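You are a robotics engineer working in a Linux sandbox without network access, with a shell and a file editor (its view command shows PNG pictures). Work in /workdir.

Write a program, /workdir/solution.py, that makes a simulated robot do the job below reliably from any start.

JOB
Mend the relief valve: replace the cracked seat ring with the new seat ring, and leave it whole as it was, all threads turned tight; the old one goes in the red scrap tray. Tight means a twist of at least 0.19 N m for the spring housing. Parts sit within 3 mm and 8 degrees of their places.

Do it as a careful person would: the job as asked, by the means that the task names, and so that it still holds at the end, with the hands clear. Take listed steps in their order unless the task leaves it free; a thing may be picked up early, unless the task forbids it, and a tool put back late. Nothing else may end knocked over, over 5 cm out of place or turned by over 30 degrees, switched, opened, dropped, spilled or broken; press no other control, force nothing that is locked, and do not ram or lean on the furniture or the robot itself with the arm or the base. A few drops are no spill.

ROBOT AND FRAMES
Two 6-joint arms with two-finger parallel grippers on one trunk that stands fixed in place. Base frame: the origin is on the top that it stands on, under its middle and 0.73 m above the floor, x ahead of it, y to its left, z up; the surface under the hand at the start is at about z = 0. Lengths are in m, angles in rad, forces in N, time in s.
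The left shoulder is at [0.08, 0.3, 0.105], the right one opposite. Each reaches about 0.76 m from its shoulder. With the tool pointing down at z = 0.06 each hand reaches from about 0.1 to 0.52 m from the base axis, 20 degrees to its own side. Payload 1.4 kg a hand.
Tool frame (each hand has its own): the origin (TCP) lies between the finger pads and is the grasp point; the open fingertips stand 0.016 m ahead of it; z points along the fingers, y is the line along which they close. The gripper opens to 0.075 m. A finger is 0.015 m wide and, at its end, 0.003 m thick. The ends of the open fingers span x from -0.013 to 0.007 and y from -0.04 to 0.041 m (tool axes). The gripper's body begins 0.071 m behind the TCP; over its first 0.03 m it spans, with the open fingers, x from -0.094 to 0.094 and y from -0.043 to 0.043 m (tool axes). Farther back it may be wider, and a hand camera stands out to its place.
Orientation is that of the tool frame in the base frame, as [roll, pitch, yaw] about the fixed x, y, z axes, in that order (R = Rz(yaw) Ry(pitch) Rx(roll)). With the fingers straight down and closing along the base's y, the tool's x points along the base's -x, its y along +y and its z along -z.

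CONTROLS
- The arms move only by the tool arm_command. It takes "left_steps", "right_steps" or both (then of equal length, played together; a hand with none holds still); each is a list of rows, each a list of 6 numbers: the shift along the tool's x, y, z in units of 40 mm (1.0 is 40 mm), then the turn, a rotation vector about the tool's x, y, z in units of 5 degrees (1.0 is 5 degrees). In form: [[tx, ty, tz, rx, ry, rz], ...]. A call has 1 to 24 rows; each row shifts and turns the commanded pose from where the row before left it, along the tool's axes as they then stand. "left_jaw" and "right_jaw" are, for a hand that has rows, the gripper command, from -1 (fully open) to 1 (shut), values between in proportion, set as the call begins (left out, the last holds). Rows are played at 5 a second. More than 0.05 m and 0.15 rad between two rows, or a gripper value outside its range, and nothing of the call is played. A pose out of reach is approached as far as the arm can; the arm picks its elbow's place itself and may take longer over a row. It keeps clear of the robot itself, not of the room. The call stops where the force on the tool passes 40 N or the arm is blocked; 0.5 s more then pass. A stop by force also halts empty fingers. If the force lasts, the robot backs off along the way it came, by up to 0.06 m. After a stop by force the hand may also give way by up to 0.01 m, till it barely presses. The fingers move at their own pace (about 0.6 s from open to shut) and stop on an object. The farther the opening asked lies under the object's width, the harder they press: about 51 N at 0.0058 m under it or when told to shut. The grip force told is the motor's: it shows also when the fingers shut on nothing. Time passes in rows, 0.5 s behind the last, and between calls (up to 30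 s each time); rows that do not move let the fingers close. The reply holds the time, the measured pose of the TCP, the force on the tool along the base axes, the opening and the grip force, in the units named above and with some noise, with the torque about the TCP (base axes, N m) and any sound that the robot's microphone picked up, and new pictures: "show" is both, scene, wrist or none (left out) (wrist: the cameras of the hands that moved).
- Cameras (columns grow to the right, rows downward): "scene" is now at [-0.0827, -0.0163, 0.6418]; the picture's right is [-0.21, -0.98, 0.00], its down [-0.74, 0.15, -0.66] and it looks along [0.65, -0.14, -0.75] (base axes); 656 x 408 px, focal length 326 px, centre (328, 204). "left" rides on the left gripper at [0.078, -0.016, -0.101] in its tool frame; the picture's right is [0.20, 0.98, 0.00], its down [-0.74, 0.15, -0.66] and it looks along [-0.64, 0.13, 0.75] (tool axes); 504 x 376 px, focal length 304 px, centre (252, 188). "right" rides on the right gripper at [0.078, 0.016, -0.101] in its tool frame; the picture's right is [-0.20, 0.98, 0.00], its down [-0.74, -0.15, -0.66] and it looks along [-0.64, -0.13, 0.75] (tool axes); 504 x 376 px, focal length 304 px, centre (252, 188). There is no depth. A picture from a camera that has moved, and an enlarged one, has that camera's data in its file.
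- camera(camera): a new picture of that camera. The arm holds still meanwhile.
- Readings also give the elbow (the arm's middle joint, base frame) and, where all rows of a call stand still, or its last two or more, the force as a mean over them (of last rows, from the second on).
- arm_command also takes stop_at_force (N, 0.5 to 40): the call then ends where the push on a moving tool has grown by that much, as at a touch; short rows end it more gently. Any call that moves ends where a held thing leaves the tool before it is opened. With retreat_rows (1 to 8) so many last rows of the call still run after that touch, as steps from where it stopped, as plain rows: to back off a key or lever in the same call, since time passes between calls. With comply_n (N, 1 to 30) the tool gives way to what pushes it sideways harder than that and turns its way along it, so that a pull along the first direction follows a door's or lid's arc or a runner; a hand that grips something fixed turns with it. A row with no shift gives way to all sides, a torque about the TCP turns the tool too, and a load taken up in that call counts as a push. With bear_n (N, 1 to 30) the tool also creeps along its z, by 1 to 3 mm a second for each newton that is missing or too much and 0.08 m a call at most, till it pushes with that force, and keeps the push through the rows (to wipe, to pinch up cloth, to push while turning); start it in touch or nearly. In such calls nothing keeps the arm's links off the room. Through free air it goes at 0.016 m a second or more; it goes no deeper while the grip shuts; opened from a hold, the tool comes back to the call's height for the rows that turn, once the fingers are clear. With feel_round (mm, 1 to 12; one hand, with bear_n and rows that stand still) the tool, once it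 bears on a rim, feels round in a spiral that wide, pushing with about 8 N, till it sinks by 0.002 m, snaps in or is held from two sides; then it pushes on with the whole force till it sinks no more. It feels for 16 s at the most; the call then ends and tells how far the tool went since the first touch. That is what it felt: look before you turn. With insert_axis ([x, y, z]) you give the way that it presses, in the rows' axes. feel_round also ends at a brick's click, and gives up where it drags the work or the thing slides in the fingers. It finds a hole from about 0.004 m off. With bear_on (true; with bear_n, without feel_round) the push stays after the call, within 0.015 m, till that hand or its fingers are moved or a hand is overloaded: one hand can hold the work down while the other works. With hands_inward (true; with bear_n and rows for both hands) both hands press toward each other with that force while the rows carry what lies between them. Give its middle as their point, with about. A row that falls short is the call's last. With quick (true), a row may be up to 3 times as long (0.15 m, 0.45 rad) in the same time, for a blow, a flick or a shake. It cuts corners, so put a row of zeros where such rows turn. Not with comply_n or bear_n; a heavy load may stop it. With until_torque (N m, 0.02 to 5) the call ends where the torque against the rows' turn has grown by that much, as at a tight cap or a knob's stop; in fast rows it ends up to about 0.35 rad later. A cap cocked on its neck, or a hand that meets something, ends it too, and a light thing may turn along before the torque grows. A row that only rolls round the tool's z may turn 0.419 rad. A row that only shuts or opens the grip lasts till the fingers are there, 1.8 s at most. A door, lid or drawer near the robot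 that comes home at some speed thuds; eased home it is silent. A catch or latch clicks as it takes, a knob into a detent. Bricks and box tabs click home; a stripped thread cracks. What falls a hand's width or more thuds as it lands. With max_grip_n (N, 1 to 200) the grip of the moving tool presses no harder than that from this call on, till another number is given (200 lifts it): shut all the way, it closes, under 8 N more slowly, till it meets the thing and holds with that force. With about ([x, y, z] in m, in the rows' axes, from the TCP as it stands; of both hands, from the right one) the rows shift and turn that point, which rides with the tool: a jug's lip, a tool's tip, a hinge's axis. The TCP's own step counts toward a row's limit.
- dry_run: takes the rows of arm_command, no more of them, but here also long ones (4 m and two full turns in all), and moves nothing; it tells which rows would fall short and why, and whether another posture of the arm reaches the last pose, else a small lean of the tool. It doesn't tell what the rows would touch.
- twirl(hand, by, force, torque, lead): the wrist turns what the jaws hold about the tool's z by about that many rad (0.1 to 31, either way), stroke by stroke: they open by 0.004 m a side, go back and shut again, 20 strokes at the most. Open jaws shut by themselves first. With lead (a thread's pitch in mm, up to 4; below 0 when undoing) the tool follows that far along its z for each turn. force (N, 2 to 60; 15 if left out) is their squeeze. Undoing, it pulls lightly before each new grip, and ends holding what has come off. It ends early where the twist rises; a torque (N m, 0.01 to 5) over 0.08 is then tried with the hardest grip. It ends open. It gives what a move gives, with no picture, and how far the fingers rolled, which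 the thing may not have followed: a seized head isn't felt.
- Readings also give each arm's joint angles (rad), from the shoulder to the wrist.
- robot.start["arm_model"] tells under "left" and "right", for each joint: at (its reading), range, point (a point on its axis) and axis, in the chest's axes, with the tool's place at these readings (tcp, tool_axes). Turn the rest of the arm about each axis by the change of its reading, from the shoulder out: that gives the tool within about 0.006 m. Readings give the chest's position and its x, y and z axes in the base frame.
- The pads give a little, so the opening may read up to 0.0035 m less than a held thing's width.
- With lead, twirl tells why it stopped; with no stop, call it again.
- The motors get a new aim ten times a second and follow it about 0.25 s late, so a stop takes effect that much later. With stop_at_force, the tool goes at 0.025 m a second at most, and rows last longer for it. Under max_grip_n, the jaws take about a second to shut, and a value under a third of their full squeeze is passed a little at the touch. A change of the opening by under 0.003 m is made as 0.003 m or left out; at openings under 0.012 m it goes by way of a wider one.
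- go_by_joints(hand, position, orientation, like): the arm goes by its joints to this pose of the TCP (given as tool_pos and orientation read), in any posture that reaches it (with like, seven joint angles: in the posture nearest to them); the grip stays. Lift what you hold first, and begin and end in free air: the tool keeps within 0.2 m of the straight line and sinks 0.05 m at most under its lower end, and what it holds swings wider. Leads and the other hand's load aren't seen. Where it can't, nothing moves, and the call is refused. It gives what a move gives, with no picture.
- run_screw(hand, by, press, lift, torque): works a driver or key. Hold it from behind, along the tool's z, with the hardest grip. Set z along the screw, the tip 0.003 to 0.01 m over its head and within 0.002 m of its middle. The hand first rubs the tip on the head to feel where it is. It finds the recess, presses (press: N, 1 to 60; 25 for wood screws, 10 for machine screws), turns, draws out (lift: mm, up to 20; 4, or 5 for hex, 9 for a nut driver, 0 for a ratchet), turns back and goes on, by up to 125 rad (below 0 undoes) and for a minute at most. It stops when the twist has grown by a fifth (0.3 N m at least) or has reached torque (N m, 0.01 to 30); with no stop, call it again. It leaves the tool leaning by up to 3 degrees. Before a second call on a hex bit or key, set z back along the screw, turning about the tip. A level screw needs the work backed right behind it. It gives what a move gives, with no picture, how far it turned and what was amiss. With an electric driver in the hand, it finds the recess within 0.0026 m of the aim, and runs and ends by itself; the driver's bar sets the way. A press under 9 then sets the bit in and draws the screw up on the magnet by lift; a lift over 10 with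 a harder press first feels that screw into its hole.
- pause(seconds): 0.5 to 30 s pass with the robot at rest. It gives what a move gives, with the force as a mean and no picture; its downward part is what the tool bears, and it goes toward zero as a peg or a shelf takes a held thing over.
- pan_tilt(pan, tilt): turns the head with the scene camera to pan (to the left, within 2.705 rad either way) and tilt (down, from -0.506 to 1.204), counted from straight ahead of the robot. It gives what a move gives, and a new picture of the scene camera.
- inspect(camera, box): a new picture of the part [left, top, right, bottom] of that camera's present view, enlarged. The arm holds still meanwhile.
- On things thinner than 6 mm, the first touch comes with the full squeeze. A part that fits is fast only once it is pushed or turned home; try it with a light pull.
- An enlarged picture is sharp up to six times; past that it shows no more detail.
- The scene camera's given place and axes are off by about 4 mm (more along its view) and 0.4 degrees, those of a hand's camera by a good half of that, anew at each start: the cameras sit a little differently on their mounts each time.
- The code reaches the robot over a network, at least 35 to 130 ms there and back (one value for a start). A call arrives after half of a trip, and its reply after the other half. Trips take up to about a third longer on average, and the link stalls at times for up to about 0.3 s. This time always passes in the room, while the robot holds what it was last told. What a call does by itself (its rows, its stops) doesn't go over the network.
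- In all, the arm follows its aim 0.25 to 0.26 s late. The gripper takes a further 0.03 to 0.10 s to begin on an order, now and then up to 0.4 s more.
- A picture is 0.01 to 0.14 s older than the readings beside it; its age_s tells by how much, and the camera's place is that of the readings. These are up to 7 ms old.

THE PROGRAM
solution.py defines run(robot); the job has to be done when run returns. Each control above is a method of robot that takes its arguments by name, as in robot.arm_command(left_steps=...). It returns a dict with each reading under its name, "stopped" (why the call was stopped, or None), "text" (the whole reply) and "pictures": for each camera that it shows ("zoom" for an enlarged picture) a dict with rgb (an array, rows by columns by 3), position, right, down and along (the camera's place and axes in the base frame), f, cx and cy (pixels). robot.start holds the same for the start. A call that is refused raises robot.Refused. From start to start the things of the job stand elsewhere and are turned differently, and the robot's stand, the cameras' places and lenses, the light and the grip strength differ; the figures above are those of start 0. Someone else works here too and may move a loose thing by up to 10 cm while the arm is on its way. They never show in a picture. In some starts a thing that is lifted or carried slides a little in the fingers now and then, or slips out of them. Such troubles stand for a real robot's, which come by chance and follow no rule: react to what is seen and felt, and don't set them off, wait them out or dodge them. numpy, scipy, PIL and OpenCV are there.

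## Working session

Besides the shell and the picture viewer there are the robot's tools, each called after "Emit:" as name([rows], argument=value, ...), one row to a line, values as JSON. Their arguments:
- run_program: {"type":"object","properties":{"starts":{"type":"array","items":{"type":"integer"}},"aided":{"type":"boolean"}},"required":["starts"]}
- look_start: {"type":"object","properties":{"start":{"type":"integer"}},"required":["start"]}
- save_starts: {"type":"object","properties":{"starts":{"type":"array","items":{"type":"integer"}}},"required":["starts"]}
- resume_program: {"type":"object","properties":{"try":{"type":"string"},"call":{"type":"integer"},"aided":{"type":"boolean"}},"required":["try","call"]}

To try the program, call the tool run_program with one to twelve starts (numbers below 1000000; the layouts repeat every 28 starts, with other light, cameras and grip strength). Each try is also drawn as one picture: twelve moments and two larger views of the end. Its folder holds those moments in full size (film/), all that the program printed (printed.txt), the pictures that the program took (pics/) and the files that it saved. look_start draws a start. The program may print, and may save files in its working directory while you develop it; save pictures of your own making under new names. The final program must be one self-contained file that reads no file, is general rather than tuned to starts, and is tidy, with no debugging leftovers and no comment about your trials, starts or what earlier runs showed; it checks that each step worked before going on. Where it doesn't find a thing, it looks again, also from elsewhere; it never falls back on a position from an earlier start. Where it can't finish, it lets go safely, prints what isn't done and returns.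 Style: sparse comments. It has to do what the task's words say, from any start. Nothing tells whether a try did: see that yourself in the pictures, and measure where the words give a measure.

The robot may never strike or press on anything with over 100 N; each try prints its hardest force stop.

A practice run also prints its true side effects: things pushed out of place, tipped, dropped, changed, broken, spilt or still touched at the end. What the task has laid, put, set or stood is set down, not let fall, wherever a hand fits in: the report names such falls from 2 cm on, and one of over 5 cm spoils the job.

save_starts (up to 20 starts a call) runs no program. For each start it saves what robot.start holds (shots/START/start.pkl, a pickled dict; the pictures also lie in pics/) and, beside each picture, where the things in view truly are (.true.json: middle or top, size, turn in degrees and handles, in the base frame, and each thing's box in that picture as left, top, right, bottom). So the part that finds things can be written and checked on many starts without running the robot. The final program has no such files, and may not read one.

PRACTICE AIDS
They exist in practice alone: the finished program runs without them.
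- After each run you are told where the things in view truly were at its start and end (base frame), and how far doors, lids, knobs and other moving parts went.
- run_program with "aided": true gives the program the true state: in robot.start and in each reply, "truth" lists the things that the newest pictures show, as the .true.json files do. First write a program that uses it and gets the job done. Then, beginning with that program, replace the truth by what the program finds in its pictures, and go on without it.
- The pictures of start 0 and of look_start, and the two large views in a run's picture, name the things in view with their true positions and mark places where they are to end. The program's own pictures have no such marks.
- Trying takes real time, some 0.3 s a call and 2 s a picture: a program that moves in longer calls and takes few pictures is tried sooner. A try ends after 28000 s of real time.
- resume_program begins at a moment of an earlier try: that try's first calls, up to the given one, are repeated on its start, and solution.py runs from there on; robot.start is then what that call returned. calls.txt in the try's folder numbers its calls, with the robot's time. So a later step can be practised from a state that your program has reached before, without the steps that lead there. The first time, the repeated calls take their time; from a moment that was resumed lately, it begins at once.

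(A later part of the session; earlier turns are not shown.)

```bash
cd /workdir && sed -n 1,440p job.py
```

```text
from vision import *

# z: its foot on the valve; colour: shows `patch` above its foot; at: the tool's point that goes `hold` above its foot
Part = namedtuple("Part", "name shape z height colour patch at hold lean opening width play force weight")
CASE = Part("spring housing", HOUSING, THREAD_START, 0.093, "brass", 0.06,
            (-0.002, 0, 0), 0.08, 0.45, 0.075, 0.044, 0.0025, 35, 3.0)
POPPET = Part("poppet and spring", STACK, SEAT_TOP, 0.063, "black", 0.052,
              (-0.002, 0, 0.0056), 0.0042, 0.6, 0.05, 0.027, 0.0012, 18, 1.0)
OLD = Part("cracked seat ring", OLD_RING, SEAT, 0.012, "brown", 0.009,
           (0, 0, 0.012), 0.0078, 0.3, 0.042, 0.0241, 0.0018, 18, 0.0)
NEW = OLD._replace(name="new seat ring", shape=NEW_RING, colour="pale")
PITCH = 0.0015 / (2 * np.pi)
SNUG, TIGHT = 0.2, 0.55


class Slipped(Trouble):
    pass


def grasp(part, foot, heading, lean):
    return tool(foot + part.hold * UP, heading, lean, part.at)


def backed(T, by):
    return T @ frame([0, 0, -by])


def fallen(part):
    if part is CASE:
        return part._replace(shape=TOPPLED, hold=0.074, force=50)
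    return part._replace(shape=part.shape.either_way(part.height), hold=part.height / 2)


def tipped(part, middle, yaw, rise=0.0, gap=0.0):
    """Pose of a part with its middle over a place, and its axis rising from the table by an angle."""
    R = rot(yaw * UP) @ rot([0, np.pi / 2 - rise, 0])
    return frame([*(middle[:2] - part.height / 2 * R[:2, 2]), gap + part.width / 2 * np.cos(rise)], R)


def coloured(view, part, pose):
    """Whether the part's colour shows where it should; for the poppet, that of the button on top of its spring."""
    pixels = np.clip(view.project(around(pose, 0.01, part.patch - 0.002, part.patch + 0.002)), 0, view.size - 1).astype(int)
    return getattr(Bench(view), part.colour)[pixels[:, 1], pixels[:, 0]].mean() > 0.3


def best_fit(view, shape, poses, spread):
    return max((fit(view, shape, pose, spread)[:2] for pose in poses), key=lambda found: found[1])


def hand_spheres(hand, T, opening):
    half = opening / 2
    fingers = [[x, side * (half + y), z, r] for side in (-1, 1) for x, y, z, r in (
        (0, 0.0015, 0.011, 0.004), (-0.003, 0.004, 0, 0.008), (-0.009, 0.008, -0.022, 0.016), (-0.012, 0.013, -0.05, 0.026))]
    spheres = np.array(fingers + [[0, 0, -0.105, 0.043], [-0.06, 0, -0.105, 0.036], [0, 0, -0.17, 0.045],
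                                  [*hand.camera[:3, 3], 0.025]])
    return apply(T, spheres[:, :3]), spheres[:, 3]


class Repair:
    def __init__(self, robot):
        self.robot = robot
        self.hands = [Hand(robot, "left"), Hand(robot, "right")]
        self.fitted, self.parked, self.ring, self.handled = [OLD, POPPET, CASE], None, None, set()
        self.foot, self.thread, self.label = SHOULDER, 5.05 * 2 * np.pi, 0.0

    # Seeing

    def scene(self, points=None):
        return take(self.robot, "scene", self.lens, points)

    def turn_head(self, pan, tilt):
        self.lens = View(self.robot.pan_tilt(pan=pan, tilt=tilt)["pictures"]["scene"])

    def at_valve(self, z):
        return self.valve[:3, 3] + z * UP

    @property
    def valve_top(self):
        return max([SEAT + 0.005] + [part.z + part.height for part in self.fitted])

    def find_valve(self):
        for self.gaze in ((0.1, 0.95), (0.5, 0.9), (-0.4, 0.9), (0.1, 0.6)):
            self.turn_head(*self.gaze)
            for spot in Bench(self.lens).housings(SHOULDER):
                spot = raised(spot, -SHOULDER)
                view = self.scene(around(spot, 0.095, 0, 0.13))
                guesses = [spot @ frame([0, 0, 0], rot(yaw * UP)) for yaw in np.arange(4) * np.pi / 4]
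                pose, support = best_fit(view, CLOSED, guesses, loose([0.006, 0.006, 0], 0, 0.25))
                if support > 0.7:
                    self.valve = pose
                    self.plate = (np.abs((Bench.PLACES - pose[:2, 3]) @ pose[:2, :2]) < [0.045, 0.06]).all(-1)
                    self.main, self.helper = sorted(self.hands, key=lambda hand: norm(hand.base - pose[:2, 3]))
                    return
        raise Trouble("the valve is not in sight")

    def cameras(self):
        """The head's camera, then the main hand's from several places, then the head's turned aside."""
        yield self.scene
        hand = self.main
        for swing in (0, -0.6, 0.6, -1.2):
            bearing = hand.bearing(self.at_valve(0)) - swing * np.sign(hand.base[1])
            goal = tool([*(hand.base + 0.23 * np.array([np.cos(bearing), np.sin(bearing)])), 0.17], bearing, 0.15)
            if self.room(hand, goal) > 0.01:
                self.travel(hand, goal, jaw=0.075)
                yield hand.look
        self.stand_by(hand)
        for pan in (-0.6, 0.6):
            self.turn_head(self.gaze[0] + pan, 1.1)
            yield self.scene

    def spots(self, bench, part):
        """Where a view suggests that the part stands, and where it may lie on its side."""
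        if part is CASE:
            return bench.housings(0), bench.labels()
        if part is POPPET:
            return bench.springs(), ()
        colour, valve = getattr(bench, part.colour), shape_blocker(BOSS.topped(OLD_RING, SEAT), self.valve)
        on_plate, on_table = ([spot for spot in spots if not valve(apply(spot, [0.009 * UP]), bench.view.eye)] for spots in (
            bench.rings(colour, ~colour, PLATE, self.plate), bench.rings(colour, bench.mat)))
        return (on_plate + on_table, on_table) if part.name in self.handled else (on_table, ())

    def find(self, part, cameras):
        """Where the part stands or lies, or None."""
        for camera in cameras:
            standing, lying = self.spots(Bench(camera()), part)
            for spot in standing:
                view = camera(around(spot, 0.035, 0, part.height))
                pose, support, _ = fit(view, part.shape, spot, loose([0.004, 0.004, 0.001]))
                if support > 0.62 and coloured(view, part, pose):
                    return frame([*pose[:2, 3], spot[2, 3]])
            for spot in lying:
                guesses = [tipped(part, spot[:3, 3], yaw) for yaw in np.arange(12) * np.pi / 6]
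                view = camera(around(spot, 0.025 + part.height / 2, 0, part.width))
                pose, support = best_fit(view, fallen(part).shape, guesses, loose(part.width * np.array([0.18, 0.18, 0.11]), 0.1, 0.2))
                if support > 0.68 and coloured(view, part, pose):
                    return pose

    def survey(self, part=None, pose=None):
        """Maps how far each place is from things on the table, leaving out one that is to be picked up."""
        self.turn_head(*self.gaze)
        bench = Bench(self.lens)
        free = bench.flat(bench.mat, 0) > 0.5
        if part:
            cells, behind = np.pad(Bench.PLACES.reshape(-1, 2), ((0, 0), (0, 1))), shape_blocker(part.shape, pose)
            covered = behind(cells, bench.view.eye) | behind(cells, pose[:3, 3] + UP)
            free |= distance_transform_edt(~covered.reshape(free.shape)) * Bench.CELL < 0.008
        free[self.plate] = (bench.flat(bench.brass, PLATE)[self.plate] < 0.5) & (part is not None and pose[2, 3] == PLATE)
        free = cv2.morphologyEx(free.astype(np.uint8), cv2.MORPH_CLOSE, np.ones((3, 3)))
        sheets = cv2.morphologyEx((bench.flat(bench.pale, 0) > 0.5).astype(np.uint8), cv2.MORPH_OPEN, np.ones((14, 14)))
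        ahead = Bench.PLACES[..., 0] > self.valve[0, 3] + 0.05
        layers = [(free | (bench.flat(bench.mat, z) > 0.5), z + 0.014) for z in (0.012, 0.026)]
        self.gaps = [(distance_transform_edt(layer) * Bench.CELL, top)
                     for layer, top in ((free, 0.012), *layers, (~ahead | (sheets == 0), 0.2))]

    def stacked(self):
        return [shape_blocker(part.shape, frame(self.at_valve(part.z))) for part in self.fitted]

    def blockers(self):
        """What may hide the valve's body from a camera."""
        return self.stacked() + [shape_blocker(hand.part.shape, hand.carried) for hand in self.hands if hand.part]

    def screens(self, part):
        """What may hide a part on the table from a camera."""
        parked = [] if self.parked is None or part.name == CASE.name else [shape_blocker(HOUSING, self.parked)]
        return [shape_blocker(BOSS, self.valve), *self.stacked(), *parked]

    def sight_boss(self, hand):
        hand.sight(hand.look(around(self.valve, 0.05, 0.01, 0.085)), BOSS, self.valve, self.blockers())

    def see_held(self, hand, shift=0.002, tilt=0.04):
        """Finds how the part lies between the fingers, also if it has slid or swung."""
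        pose, part, axes = hand.carried, hand.part, np.kron(np.eye(2), hand.pose[:3, :3])
        view = hand.look(around(pose, 0.03, -0.02, part.height + 0.005))
        blockers = hand.fingers() + (self.screens(part) if pose[2, 3] < 0.04 else [])
        seen, support, _ = fit(view, part.shape, pose, axes * [shift, 0.0005, shift, 0.008, tilt, 0.008], blockers)
        if support < 0.7:
            slid, better, _ = fit(view, part.shape, raised(pose, -0.008), axes * [0.005, 0.001, 0.007, 0.01, 0.15, 0.01], blockers)
            if better > support + 0.12:
                seen, support = slid, better
        if support > 0.5:
            hand.held = inv(hand.pose) @ seen
        print("held", hand.held[:3, 3] * 1000, "axis", hand.held[:3, 2], "op %.1f" % (hand.opening * 1000))  #D
        return support

    def see_seated(self, hand, part):
        """How far the part is off its place on the valve; None if it is not there, or not whole."""
        place = frame(self.at_valve(part.z))
        view = hand.look(around(self.valve, 0.05, 0.01, part.z + part.height))
        hand.sight(view, BOSS, self.valve, [*self.blockers(), shape_blocker(part.shape, place)])
        seen, support, _ = fit(view, part.shape, place, loose(0.002, 0.05), hand.fingers())
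        print("seated", twist(place, seen) * 1000, coloured(view, part, seen))  #D
        if support > 0.45 and coloured(view, part, seen):
            return twist(place, seen)

    # Planning and moving

    def room(self, hand, T, opening=0.075, skip=()):
        """Least distance between the hand at a pose and anything else."""
        centres, radii = hand_spheres(hand, T, opening)
        cells = np.clip((centres[:, :2] - Bench.CORNER) / Bench.CELL, 0, np.array(Bench.PLACES.shape[:2]) - 1).astype(int)
        columns = [(gap[cells[:, 0], cells[:, 1]], top) for gap, top in self.gaps]
        posts = [(other.base, 0.075, 0.3) for other in self.hands] + [(np.zeros(2), 0.05, 0.6)]
        if "valve" not in skip:
            posts.append((self.valve[:2, 3], 0.024, self.valve_top))
        if self.parked is not None and CASE.name not in skip:
            posts.append((self.parked[:2, 3], 0.024, CASE.height))
        columns += [(np.maximum(norm(centres[:, :2] - at, axis=1) - radius, 0), top) for at, radius, top in posts]
        other = self.hands[hand is self.hands[0]]
        beside, sizes = hand_spheres(other, other.pose, other.opening)
        return min(*((np.hypot(gap, np.maximum(centres[:, 2] - top, 0)) - radii).min() for gap, top in columns),
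                   (norm(centres[:, None] - beside, axis=-1) - sizes - radii[:, None]).min() - 0.02,
                   (centres[8:, 2] - radii[8:]).min())

    def merit(self, hand, poses, **room):
        """How far a run of poses keeps from joint limits and obstacles: 1 will do, 3 is ample."""
        merit, q = 3, None
        for T in poses:
            q, margin = hand.solve(T, q)
            merit = min(merit, margin / 0.05, self.room(hand, T, **room) / 0.008)
            if merit < -1.6:
                break
        return merit

    def choose(self, hand, point, lean, poses, leans=(0,), turn=0.0, drawback=lambda T: 0.0, **room):
        """The best heading and lean for a set of poses at a point, and their merit."""
        best = (-np.inf,)
        for change, swing in product(leans, np.linspace(-1.6, 1.6, 17)):
            heading = hand.bearing(point) + swing
            run = poses(heading, lean + change)
            cost = 0.25 * abs(swing - turn) + abs(change) + drawback(run[0])
            if 3 - cost >= best[0]:
                merit = self.merit(hand, run, **room)
                best = max(best, (merit - cost, merit, heading, lean + change))
        print("choose", point, "swing %.2f lean %.2f merit %.1f" % (best[2] - hand.bearing(point), best[3], best[1]))  #D
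        return best[2], best[3], best[1]

    def free_places(self, hand, near):
        """Places to set a part down, out of the way of the valve, the arms and the new ring, with their scores."""
        places = Bench.PLACES[::5, ::5].reshape(-1, 2)
        gap = np.minimum(self.gaps[0][0][::5, ::5].ravel(), 0.07)
        centre = self.valve[:2, 3]
        keep_off = [(centre + 0.13 * (other.base - centre) / norm(other.base - centre), 0.085) for other in self.hands]
        for at, distance in keep_off + [(centre, 0.14)] + ([] if self.ring is None else [(self.ring[:2, 3], 0.12)]):
            gap = np.minimum(gap, norm(places - at, axis=1) - distance + 0.07)
        reach = norm(places - hand.base, axis=1)
        score = gap - 0.1 * norm(places - near[:2], axis=1) - np.abs(reach - np.clip(reach, 0.27, 0.42))
        for _ in range(6):
            i = score.argmax()
            yield np.r_[places[i], 0], score[i]
            score = np.where(norm(places - places[i], axis=1) < 0.04, -np.inf, score)

    def check(self, hand):
        """Looks into a stop or a change of the grip; tells whether the last move ran to its end."""
        stopped = hand.reply["stopped"]
        if stopped and not (hand.part and "left the tool" in stopped):
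            raise Trouble(f"the {hand.name} arm was stopped: {stopped}")
        if hand.part and (stopped or not hand.holds()):
            hand.jaws(0, hand.part.force)
            self.confirm(hand)
        return not stopped

    def confirm(self, hand):
        """Sees that the part is still held. The poppet has to be held by its disc, or it falls from the spring."""
        part, before = hand.part, hand.held
        if hand.opening > part.width - 0.006:
            support = self.see_held(hand)
            if part is not POPPET or support > 0.65 and hand.holds() and norm(twist(before, hand.held)[:3]) < 0.005:
                return
        hand.held = before
        raise Slipped(f"the {part.name} slipped out of the fingers")

    def go(self, hand, *goals, **options):
        for goal in goals:
            for _ in range(3):
                hand.move(goal, **options)
                if self.check(hand):
                    break

    def clear_height(self, hand):
        return max(self.valve_top, 0.11) + 0.03 + (max(hand.part.hold - 0.005, 0) if hand.part else 0)

    def travel(self, hand, goal, **options):
        height = self.clear_height(hand)
        high = [hand.reachable(raised(T, height - T[2, 3])) for T in (hand.pose, goal) if T[2, 3] < height - 0.01]
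        self.go(hand, *high, goal, **options)
        if hand.adrift:
            hand.set_aim()

    def stand_by(self, hand, lean=0.45):
        outward = np.sign(hand.base[1])
        bearing = outward * max(outward * hand.bearing(self.at_valve(0)) + 0.95, 0)
        place = [*(hand.base + 0.3 * np.array([np.cos(bearing), np.sin(bearing)])), self.clear_height(hand)]
        self.travel(hand, tool(place, bearing, lean))

    def prepare(self):
        self.find_valve()
        for hand in self.hands:
            if not hand.find_fingers():
                self.stand_by(hand, 0.2)
                hand.find_fingers()
            self.stand_by(hand)
        self.survey()
        self.ring = self.find(NEW, [self.scene])
        self.calibrate(self.helper, (0.0, 0.4))
        self.stand_by(self.helper)
        self.calibrate(self.main, (-0.7, 0.7, 0.0))
        self.plan_strokes()

    def calibrate(self, hand, turns):
        def poses(heading, lean):
            return [tool(self.at_valve(0.02), heading, lean, (-0.05, 0, 0.19))]
        seen = 0
        for turn in (*turns, -0.4, 1.0):
            heading, lean, _ = self.choose(hand, self.at_valve(0), 0.35, poses, (0, -0.2, 0.2, 0.35), turn)
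            self.travel(hand, poses(heading, lean)[0])
            view = hand.look(around(self.valve, 0.085, 0, 0.11))
            if hand.sight(view, CLOSED, self.valve):
                seen, self.label = seen + 1, self.label + label(view, raised(self.valve, SHOULDER))
            if seen == len(turns):
                return
        if not seen:
            raise Trouble(f"the {hand.name} camera does not find the valve")

    # Taking and letting go

    def grip(self, hand, part, pose):
        hand.rest()
        hand.jaws(0, part.force)
        hand.part, hand.held = part, inv(hand.pose) @ pose
        hand.held[1, 3] = 0
        self.handled.add(part.name)

    def lift(self, hand):
        """Lifts the gripped part a little; if it does not come along as it was taken, it is let go where it lay."""
        self.see_held(hand, 0.001, 0.03)
        aside, _, ahead = apply(hand.held, hand.part.hold * UP) - hand.part.at
        if hand.holds() and max(abs(aside), ahead) < 0.005:
            start, taken, lay = hand.pose, hand.held, hand.carried
            hand.load = hand.part.weight
            if not hand.move(hand.reachable(raised(start, 0.014)), step=0.003) or not hand.holds():
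                hand.jaws(0, hand.part.force)
            self.see_held(hand)
            risen, slid = hand.carried[2, 3] - lay[2, 3], twist(taken, hand.held)
            print("lift", "risen %.1f" % (risen * 1000), "slid", slid * 1000, "op %.1f" % (hand.opening * 1000))  #D
            if hand.holds() and risen > 0.004 and norm(slid[:3]) < 0.003 + 0.1 * hand.part.hold and norm(slid[3:]) < 0.15:
                return True
            if hand.opening > 0.015:
                hand.move(raised(hand.pose, -risen if hand.holds() else start[2, 3] - hand.pose[2, 3]), step=0.003)
        self.release(hand)
        return False

    def release(self, hand, back=0.045):
        opening, hand.part, hand.load = hand.part.opening, None, 0.0
        hand.rest()
        hand.jaws(opening)
        if back:
            self.go(hand, backed(hand.pose, back), step=0.012)

    def touch_down(self, hand, goal, farther=0.0):
        """Lowers the hand from just over the goal till what it holds is borne."""
        for depth in np.arange(0.007, 0.014 + farther, 0.006):
            self.go(hand, raised(goal, -depth), step=0.004)
            if hand.pose[2, 3] > goal[2, 3] - depth + 0.0035:
                break

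    def close_in(self, hand, part, pose, goal):
        """Takes a part off the table, steering by the hand's camera; tells whether it came up."""
        self.travel(hand, backed(goal, 0.07), jaw=part.opening)
        for stage, doubt in enumerate((0.004, 0.002, 0.0015)):
            view = hand.look(around(pose, 0.025 + 3 * doubt, 0, part.height))
            spread = loose(doubt, 8 * doubt, 15 * doubt) if pose[2, 2] < 0.5 else loose([doubt, doubt, 0.0015])
            seen, support, knowledge = fit(view, part.shape, pose, spread, hand.fingers() + self.screens(part))
            if stage and knowledge is None:
                seen = pose
            elif support < (0.38 if stage else 0.5):
                self.go(hand, backed(hand.pose, 0.02 * stage))
                return False
            pose, goal = seen, seen @ inv(pose) @ goal
            if stage < 2:
                self.go(hand, backed(goal, 0.028 * (1 - stage)), step=0.01)
        hand.inch(part.at, apply(goal, part.at), 0.0006 + 0.01 * part.hold)
        self.grip(hand, part, pose)
        return self.lift(hand)

    def pick_up(self, hand, part, turn):
        pose = self.find(part, self.cameras())
        if pose is None:
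            raise Trouble(f"the {part.name} cannot be found")
        self.stand_by(hand)
        self.survey(part, pose)
        if pose[2, 2] < 0.5:
            self.stand_up(part, pose)
            return False
        if part is CASE:
            self.parked = pose

        def poses(heading, lean):
            T = grasp(part, pose[:3, 3], heading, lean)
            return [T, backed(T, 0.028), backed(T, 0.07), raised(T, 0.05 + part.hold)]

        def unseen(T):
            outline = around(pose, part.width / 2, 0, part.height)
            return np.any([screen(outline, (T @ hand.camera)[:3, 3]) for screen in self.screens(part)], 0).mean()
        lean, leans = (self.lean, (0,)) if part is CASE else (part.lean, (0, 0.15, -0.15, 0.3, 0.42))
        heading, lean, _ = self.choose(hand, pose[:3, 3], lean, poses, leans, turn, unseen, opening=part.opening, skip=[part.name])
        return self.close_in(hand, part, pose, poses(heading, lean)[0])

    def tipping_ways(self, part, pose, rise, least):
        """Hands, grips and ways that take a fallen part to a free place and raise its axis by an angle."""
        middle, yaw = apply(pose, part.height / 2 * UP), np.arctan2(pose[1, 2], pose[0, 2])
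        flat, options = tipped(part, middle, yaw), []
        hands = [hand for hand in self.hands if not hand.part]
        for slant, hand, side in product((0.68, 0.5) if rise else (0.5, 0.25, 0, -0.35, 0.68), hands, (1, -1)):
            goal = pose @ inv(flat) @ tool(apply(flat, part.hold * UP), yaw + np.pi * (side > 0), side * slant, part.at)
            if self.merit(hand, [goal, backed(goal, 0.035), backed(goal, 0.07)], opening=part.opening) > least:
                for (spot, score), turn in product(self.free_places(hand, middle if rise else self.at_valve(0)), np.arange(-8, 9) / 3):
                    askew = abs(np.arccos(np.cos(yaw + turn - hand.bearing(spot))) - 2.3) + 4 * abs(norm(spot[:2] - hand.base) - 0.33)
                    options.append((0.1 * abs(turn) - 40 * score + (0 if rise else askew), hand, goal, spot, turn))
        for _, hand, goal, spot, turn in sorted(options, key=lambda option: option[0]):
            way = [tipped(part, middle + s * (spot - middle), yaw + s * turn, s * rise, 0.04) for s in np.linspace(0, 1, 9)]
            way.append(tipped(part, spot, yaw + turn, rise))
            ends = np.vstack([apply(place, [[0, 0, 0], [0, 0, part.height]]) for place in way[2:]])
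            if (norm(ends[:, :2] - self.valve[:2, 3], axis=1).min() > 0.05
                    and self.merit(hand, way[::-1] @ inv(pose) @ goal, opening=part.opening) > least):
                yield hand, goal, way

    def plan_righting(self, part, pose):
        """A way to stand a fallen part up, or else to lay it so that there is one. A ring tips the last bit itself."""
        full = np.pi / 2 if part.height > part.width else 1.0
        for least, rise in product((1.2, 0.3, -0.6, -1.6), (full, 0)):
            for hand, goal, way in islice(self.tipping_ways(part, pose, rise, least), 0, 24, 4):
                if rise or any(self.tipping_ways(part, way[-1], full, 1.2)):
                    print("righting", least, hand.name, "lean", goal[:3, 2], "to", way[-1][:3, 2:].T)  #D
                    return hand, goal, way
        raise Trouble(f"the {part.name} lies where no hand can take it")

    def stand_up(self, part, pose):
        self.parked = None if part is CASE else self.parked
        hand, goal, way = self.plan_righting(fallen(part), pose)
        with suppress(Slipped):
```

```bash
cd /workdir && sed -n 440,870p job.py
```

```text
        with suppress(Slipped):
            if self.close_in(hand, fallen(part), pose, goal):
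                for T in way[:-1] @ inv(hand.held):
                    self.go(hand, T, step=0.012)
                    self.see_held(hand)
                for gap in (0.02, 0.008):
                    self.go(hand, self.laid(hand, raised(way[-1], gap)), step=0.008)
                    self.see_held(hand)
                self.touch_down(hand, self.laid(hand, way[-1]))
        if hand.part:
            self.release(hand)
        self.stand_by(hand)

    def take_from_valve(self, hand, part):
        foot = self.at_valve(part.z)

        def poses(heading, lean):
            T = grasp(part, foot, heading, lean)
            return [T, raised(T, 0.035), backed(T, 0.05)]
        self.survey()
        heading, lean, _ = self.choose(hand, foot, part.lean, poses, (0, 0.15, -0.15), opening=0.05, skip=["valve"])
        goal, _, before = poses(heading, lean)
        self.travel(hand, before, jaw=0.05)
        if part is POPPET and self.see_seated(hand, part) is None:
            self.fitted.remove(part)
            return False
        for stop in (raised(goal, 0.004), goal):
            self.sight_boss(hand)
            self.go(hand, stop)
        hand.inch(part.at, foot + part.hold * UP, 0.0006)
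        for _ in range(3):
            self.grip(hand, part, frame(foot))
            if hand.opening < part.width + part.play:
                break
            self.release(hand, back=0)
            hand.sink(part.at, -0.0018)
        else:
            return False
        if hand.opening < 0.018:
            self.fitted.remove(part)
        self.sight_boss(hand)
        hand.held = inv(hand.pose) @ frame(foot)
        return self.lift(hand)

    def fetch(self, hand, part):
        for turn in (0, 0, -0.8, 0.8, 0, -1.4, 1.4, 0):
            if part not in self.fitted:
                self.stand_by(hand)
                if self.pick_up(hand, part, turn):
                    self.parked = None if part is CASE else self.parked
                    return
            elif self.unscrew(hand) if part is CASE else self.take_from_valve(hand, part):
                self.fitted.remove(part)
                return
        raise Trouble(f"the {part.name} cannot be got hold of")

    def may_be_on_valve(self, part):
        if part is not CASE:
            return part is POPPET or self.find(part, [self.scene]) is None
        guesses = [frame(self.at_valve(z)) for z in (THREAD_START, 0.068, 0.082)]
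        seen, support = best_fit(self.scene(around(self.valve, 0.05, 0.03, 0.19)), HOUSING, guesses, loose([0.002, 0.002, 0.004], 0.04))
        self.foot = seen[2, 3] if seen[2, 3] > THREAD_START + 0.003 else THREAD_START
        return support > 0.6

    def put_back(self, hand):
        """Lowers what is left of the poppet's stack in the fingers, onto the rest if that is on the valve."""
        hand.part, miss = POPPET._replace(width=hand.opening), self.at_valve(self.valve_top) - hand.carried[:3, 3]
        with suppress(Slipped):
            if norm(miss[:2]) < 0.02:
                self.touch_down(hand, nudged(hand.pose, miss * [1, 1, 0]), max(-miss[2], 0))
            else:
                self.set_down(hand)

    def transfer(self, hand, part, put, arrived=lambda: False):
        """Puts a part where it belongs; if it is lost on the way, it is sought and taken again."""
        for _ in range(6):
            if hand.part is not part:
                self.fetch(hand, part)
            try:
                return put(hand)
            except Slipped as slip:
                print(slip)
            if hand.part is POPPET and hand.opening > 0.015:
                self.put_back(hand)
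            if hand.part:
                self.release(hand, back=0)
            for arm in (hand, self.helper) if part is CASE else (hand,):
                self.stand_by(arm)
            if self.may_be_on_valve(part):
                self.fitted.append(part)
            if arrived():
                return
        raise Trouble(f"the {part.name} keeps slipping")

    def centre(self, hand, point, gap, within, observe):
        """Brings the held part to where the shoulder alone would lower it by the gap onto a point."""
        for _ in range(4):
            observe(hand)
            at = hand.held[:3, 3]
            slope = hand.point_slopes(at)[:, 1]
            target = point + gap * slope / slope[2]
            print("miss", (hand.carried[:3, 3] - target) * 1000)  #D
            if norm((hand.carried[:3, 3] - target)[:2]) < within:
                break
            hand.inch(at, target, 0.6 * within)
            self.check(hand)

    def let_down(self, hand, foot, gap, within, observe):
        """Lowers the held part's foot to a point of the valve's axis; where it catches, the next aim is to the other side."""
        aim = foot
        for extra in (0, 0.003, 0.003, 0.003, 0.003, 0.003, 0.003):
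            q = hand.solve(self.upright(hand, aim), hand.q)[0]
            q[1] += (gap + extra) / hand.point_slopes(hand.held[:3, 3])[2, 1]
            self.go(hand, hand.forward(q)[0], step=0.006)
            if hand.adrift:
                hand.set_aim()
            self.centre(hand, aim, gap, within, observe)
            misses = []
            for lower in (hand.sink, hand.stir):
                lower(hand.held[:3, 3], hand.carried[2, 3] - foot[2] + 0.005)
                self.check(hand)
                observe(hand)
                misses.append(hand.carried[:3, 3] - foot)
                print("down", 0.003 * (len(misses) - 1), misses[-1] * 1000)  #D
                if misses[-1][2] < 0.002:
                    return
            aside = misses[0] * [1, 1, 0]
            aim = aim - aside * min(0.4 + 0.0006 / norm(aside), 0.002 / norm(aside))
        raise Trouble(f"the {hand.part.name} does not go into its place")

    # The spring housing

    def on_housing(self, foot, heading):
        return grasp(CASE, self.at_valve(foot), heading, self.lean)

    def plan_strokes(self):
        """Finds the lean and the range of headings over which the main hand can turn the housing."""
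        hand = self.main

        def poses(heading, lean):
            return [grasp(CASE, self.at_valve(z), heading, lean) for z in (SHOULDER, 0.15)]
        self.middle, self.lean, _ = self.choose(hand, self.at_valve(0), CASE.lean, poses, (0, 0.1, 0.2), skip=["valve"])
        self.sweep = []
        for way in (-1, 1):
            heading, q = self.middle, None
            for _ in range(32):
                T = self.on_housing(THREAD_START, heading + way * 0.05)
                q, margin = hand.solve(T, q)
                if margin < 0.09 or self.room(hand, T, skip=["valve"]) < 0.01:
                    break
                heading += way * 0.05
            self.sweep.append(heading)

    def swing(self, hand, heading, rise=0.0, turn=0.13, **options):
        """Swings the hand round the valve's axis; tells whether the twist stopped it."""
        shares = np.linspace(0, 1, int(abs(heading - self.heading) / turn) + 2)[1:]
        goals = [self.on_housing(self.foot + rise * s, self.heading + (heading - self.heading) * s) for s in shares]
        hand.move(*goals, turn=1.0, **options)
        stopped, axis = hand.reply["stopped"] or "", hand.pose[:3, 1]
        if stopped and "torque" not in stopped and "left the tool" not in stopped:
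            raise Trouble(f"the {hand.name} arm was stopped: {stopped}")
        self.heading = self.middle + (np.arctan2(-axis[0], axis[1]) - self.middle + np.pi) % (2 * np.pi) - np.pi
        return "torque" in stopped

    def take_hold(self, hand, heading):
        hand.jaws(CASE.opening)
        self.swing(hand, heading)
        hand.settle(self.on_housing(self.foot, heading), 0.002)

    def stroke(self, hand, start, end, force, **options):
        """One turn of the housing along its thread; tells whether the twist stopped it."""
        self.take_hold(hand, start)
        hand.jaws(0, force)
        if abs(hand.opening - CASE.width) > 0.004:
            raise Trouble("the fingers miss the spring housing")
        before = self.foot
        resisted = self.swing(hand, end, np.clip(before + PITCH * (end - start), SHOULDER, THREAD_START) - before, **options)
        self.foot = np.clip(before + PITCH * (self.heading - start), SHOULDER, THREAD_START)
        print("stroke %.2f -> %.2f (%.2f)" % (start, self.heading, end), "Mz", hand.reply[hand.name + "_moment"][2], "op %.1f" % (hand.opening * 1000))  #D
        return resisted

    def reach_housing(self, hand):
        self.heading = self.middle
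        goal = self.on_housing(self.foot, self.middle)
        self.travel(hand, backed(goal, 0.05), jaw=CASE.opening)
        hand.sight(hand.look(around(self.valve, 0.08, 0, 0.14)), BODY.topped(HOUSING, self.foot), self.valve)
        self.go(hand, goal)

    def unscrew(self, hand):
        low, high = self.sweep
        self.reach_housing(hand)
        while self.thread > 0.1:
            self.stroke(hand, low, min(high, low + self.thread), CASE.force)
            self.thread -= min(high - low, self.thread)
        self.take_hold(hand, self.middle)
        self.grip(hand, CASE, frame(self.at_valve(self.foot)))
        if self.lift(hand):
            return True
        self.thread = high - low if self.foot <= THREAD_START else 0.0
        return False

    def laid(self, hand, place):
        """The tool pose that brings the held part's foot and axis to those of a place, with the least roll."""
        axes = hand.carried[:3, :3]
        return frame(place[:3, 3], rot(np.cross(axes[:, 2], place[:3, 2])) @ axes) @ inv(hand.held)

    def upright(self, hand, foot):
        return self.laid(hand, frame(foot))

    def set_down(self, hand):
        """Stands the held part on a free place of the table, and tells where."""
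        part = hand.part

        def poses(heading, lean):
            return [grasp(part, spot + z * UP, heading, lean) for z in (0, 0.13)]
        options = []
        for spot, score in self.free_places(hand, self.at_valve(0)):
            heading, _, merit = self.choose(hand, spot, hand.lean, poses)
            options.append((score + 0.015 * merit, spot, heading))
        _, spot, heading = max(options, key=lambda option: option[0])
        self.travel(hand, grasp(part, spot + 0.03 * UP, heading, hand.lean))
        self.see_held(hand)
        self.go(hand, self.upright(hand, spot + 0.008 * UP), step=0.008)
        self.touch_down(hand, self.upright(hand, spot))
        place = frame(hand.carried[:3, 3] * [1, 1, 0])
        self.release(hand)
        return place

    def park_housing(self, hand):
        for foot in (0.085, 0.115, 0.15):
            self.go(hand, self.upright(hand, self.at_valve(foot)), step=0.008)
        self.see_held(hand)
        if hand.carried[2, 3] < 0.146:
            self.go(hand, hand.reachable(self.upright(hand, self.at_valve(0.152))), step=0.008)
        place = self.set_down(hand)
        self.parked, support, _ = fit(hand.look(around(place, 0.04, 0, 0.1)), HOUSING, place, loose(0.003), hand.fingers())
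        if support < 0.55:
            raise Slipped("the spring housing does not stand where it was set down")
        self.stand_by(hand)

    def watch_housing(self, hand):
        """Finds the held housing with the helper's camera, measured from the valve."""
        watcher, pose = self.helper, hand.carried
        watcher.sight(watcher.look(around(self.valve, 0.065, 0, 0.06)), BOSS, self.valve, self.blockers())
        view = watcher.look(around(pose, 0.026, -0.003, 0.064))
        for spread in (loose([0.002, 0.002, 0.004], 0.015), loose(0.006, 0.06)):
            seen, support, _ = fit(view, HOUSING, pose, spread, hand.fingers() + watcher.fingers())
            print("housing at", (seen[:3, 3] - self.at_valve(0)) * 1000, seen[:2, 2] * 1000)  #D
            if support > 0.65:
                hand.held = inv(hand.pose) @ seen
                return

    def hold_over_valve(self, hand, heading):
        above = self.on_housing(0.16, heading)
        self.go(hand, hand.reachable(raised(above, max(0.16 - apply(above, hand.held[:3, 3])[2], 0))))
        self.see_held(hand)

    def label_error(self, hand):
        """How far the held housing has to turn to face as it did at first."""
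        seen = label(hand.look(around(hand.carried, 0.03, 0.02, 0.06)), hand.carried)
        return np.radians(max(range(-90, 90), key=lambda degrees: (np.roll(seen, degrees, 1) * self.label).sum()))

    def put_housing_on(self, hand):
        watcher = self.helper

        def poses(heading, lean):
            return [tool(self.at_valve(0.08), heading, lean, (-0.1, 0, 0.11))]
        self.go(hand, hand.reachable(raised(hand.pose, self.clear_height(hand) - hand.pose[2, 3])))
        self.see_held(hand)
        self.hold_over_valve(hand, self.middle)
        print("label %.0f" % np.degrees(self.label_error(hand)))  #D
        self.hold_over_valve(hand, self.middle + np.clip(self.label_error(hand), -0.7, 0.7))
        print("label now %.0f" % np.degrees(self.label_error(hand)))  #D
        heading, lean, _ = self.choose(watcher, self.at_valve(0), 0.4, poses, (0, 0.15, -0.15))
        self.travel(watcher, poses(heading, lean)[0], jaw=0.075)
        self.watch_housing(hand)
        for foot, gap, within in ((0.124, 0.016, 0.0018), (0.076, 0.017, 0.0012), (THREAD_START + 0.001, 0.013, 0.0009)):
            self.let_down(hand, self.at_valve(foot), gap, within, self.watch_housing)
        self.release(hand, back=0)
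        self.fitted.append(CASE)
        self.foot = THREAD_START
        self.stand_by(watcher)

    def tighten(self, hand):
        """Turns the housing slowly and hard; tells whether it stands up to the full twist twice running."""
        start = self.middle + 0.3
        return all(self.stroke(hand, start, start - 0.6, 45, turn=0.02, until_torque=TIGHT) for _ in range(2))

    def screw_on(self):
        hand, (low, high) = self.main, self.sweep
        self.reach_housing(hand)
        for _ in range(int(6 * 2 * np.pi / (high - low)) + 2):
            if self.stroke(hand, high, low, 15, until_torque=SNUG) and self.tighten(hand):
                break
        else:
            raise Trouble("the spring housing does not come tight")
        hand.jaws(CASE.opening)
        self.go(hand, backed(hand.pose, 0.06))
        self.stand_by(hand)
        view = self.scene(around(self.valve, 0.095, 0, 0.15))
        body = fit(view, BODY, self.valve, loose(0.001))[0]
        seen, support, _ = fit(view, HOUSING, raised(body, SHOULDER + 0.002), loose([0, 0, 0.003]))
        print("final foot %.1f" % ((seen[2, 3] - body[2, 3]) * 1000))  #D
        if support > 0.6 and seen[2, 3] - body[2, 3] > SHOULDER + 0.003:
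            raise Trouble("the spring housing has stuck before it was home")

    # The inner parts

    def hold_poppet(self, hand):
        self.go(hand, raised(hand.pose, 0.03), step=0.008)
        self.confirm(hand)
        self.stand_by(hand, hand.lean)

    def ring_in_tray(self):
        bench = Bench(self.scene())
        tray = bench.tray()
        for spot in bench.rings(~bench.red, bench.red, 0.004):
            if tray is not None and (np.abs(apply(inv(tray), spot[:3, 3]))[:2] < [0.06, 0.045]).all():
                return True
        return False

    def find_tray(self):
        for pan in (0, -0.6, 0.6):
            self.turn_head(self.gaze[0] + pan, self.gaze[1])
            tray = Bench(self.lens).tray()
            if tray is not None:
                self.turn_head(*self.gaze)
                return tray[:3, 3]
        raise Trouble("the red scrap tray is not in sight")

    def scrap(self, hand):
        def poses(heading, lean):
            return [grasp(OLD, self.tray + z * UP, heading, lean) for z in (0.047, 0.072)]
        for _ in range(3):
            heading, lean, _ = self.choose(hand, self.tray, OLD.lean, poses, (0, 0.15, 0.3), opening=OLD.opening)
            self.travel(hand, poses(heading, lean)[1])
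            seen = Bench(hand.look()).tray()
            if seen is not None and norm(seen[:3, 3] - self.tray) < 0.02:
                break
            self.stand_by(hand)
            self.tray = self.find_tray()
        else:
            self.travel(hand, poses(heading, lean)[1])
        goal = grasp(OLD, self.tray + 0.004 * UP, heading, lean)
        self.go(hand, raised(goal, 0.012))
        self.touch_down(hand, goal)
        self.release(hand, back=0)
        self.stand_by(hand)
        if not self.ring_in_tray() and self.find(OLD, [self.scene]) is not None:
            self.tray = self.find_tray()
            raise Slipped("the cracked seat ring lies beside the tray")
        print("in tray", self.ring_in_tray())  #D

    def watch_seat(self, hand):
        self.sight_boss(hand)
        self.see_held(hand, 0.001, 0.02)

    def seat(self, hand):
        """Sets the held part on the valve's axis, and sees that it stays there."""
        part, foot = hand.part, self.at_valve(hand.part.z)

        def poses(heading, lean):
            return [grasp(part, foot + z * UP, heading, lean) for z in (0.03, 0.005)]
        heading, lean, _ = self.choose(hand, foot, hand.lean, poses, opening=0.05, skip=["valve"])
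        self.travel(hand, poses(heading, lean)[0])
        self.see_held(hand)
        self.sight_boss(hand)
        self.let_down(hand, foot, 0.0085, 0.0008, self.watch_seat)
        self.release(hand)
        miss = self.see_seated(hand, part)
        if miss is None or norm(miss[:3]) > 0.003 or norm(miss[3:]) > 0.14:
            raise Slipped(f"the {part.name} does not sit right")
        self.fitted.append(part)
        self.stand_by(hand)

    # The job

    def remove_housing(self):
        self.transfer(self.main, CASE, self.park_housing)

    def remove_poppet(self):
        self.transfer(self.helper, POPPET, self.hold_poppet)

    def scrap_old_ring(self):
        self.tray = self.find_tray()
        self.transfer(self.main, OLD, self.scrap, self.ring_in_tray)

    def fit_new_ring(self):
        self.transfer(self.main, NEW, self.seat)

    def fit_poppet(self):
        self.transfer(self.helper, POPPET, self.seat)

    def fit_housing(self):
        self.transfer(self.main, CASE, self.put_housing_on, lambda: CASE in self.fitted and self.foot == THREAD_START)

    def give_up(self):
        """Sets down what the hands hold, and takes them clear."""
        for hand in (self.main, self.helper):
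            with suppress(Trouble, self.robot.Refused):
                if hand.part:
                    self.set_down(hand)
            with suppress(Trouble, self.robot.Refused):
                hand.part, hand.load = None, 0.0
                hand.rest()
                hand.jaws(0.075)
                self.stand_by(hand)


STEPS = ((Repair.prepare, "find the valve"),
         (Repair.remove_housing, "take the spring housing off"),
         (Repair.remove_poppet, "lift the poppet and spring out"),
         (Repair.scrap_old_ring, "put the cracked seat ring in the scrap tray"),
         (Repair.fit_new_ring, "fit the new seat ring"),
         (Repair.fit_poppet, "put the poppet and spring back"),
         (Repair.fit_housing, "put the spring housing back"),
         (Repair.screw_on, "turn the spring housing tight"))


def run(robot):
    repair = Repair(robot)
    for done, (step, _) in enumerate(STEPS):
        try:
            step(repair)
        except (Trouble, robot.Refused) as trouble:
            if done:
                repair.give_up()
            print(f"Stopped: {trouble}. Not done: {'; '.join(text for _, text in STEPS[done:])}.")
            return
    print("The relief valve is mended.")
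```

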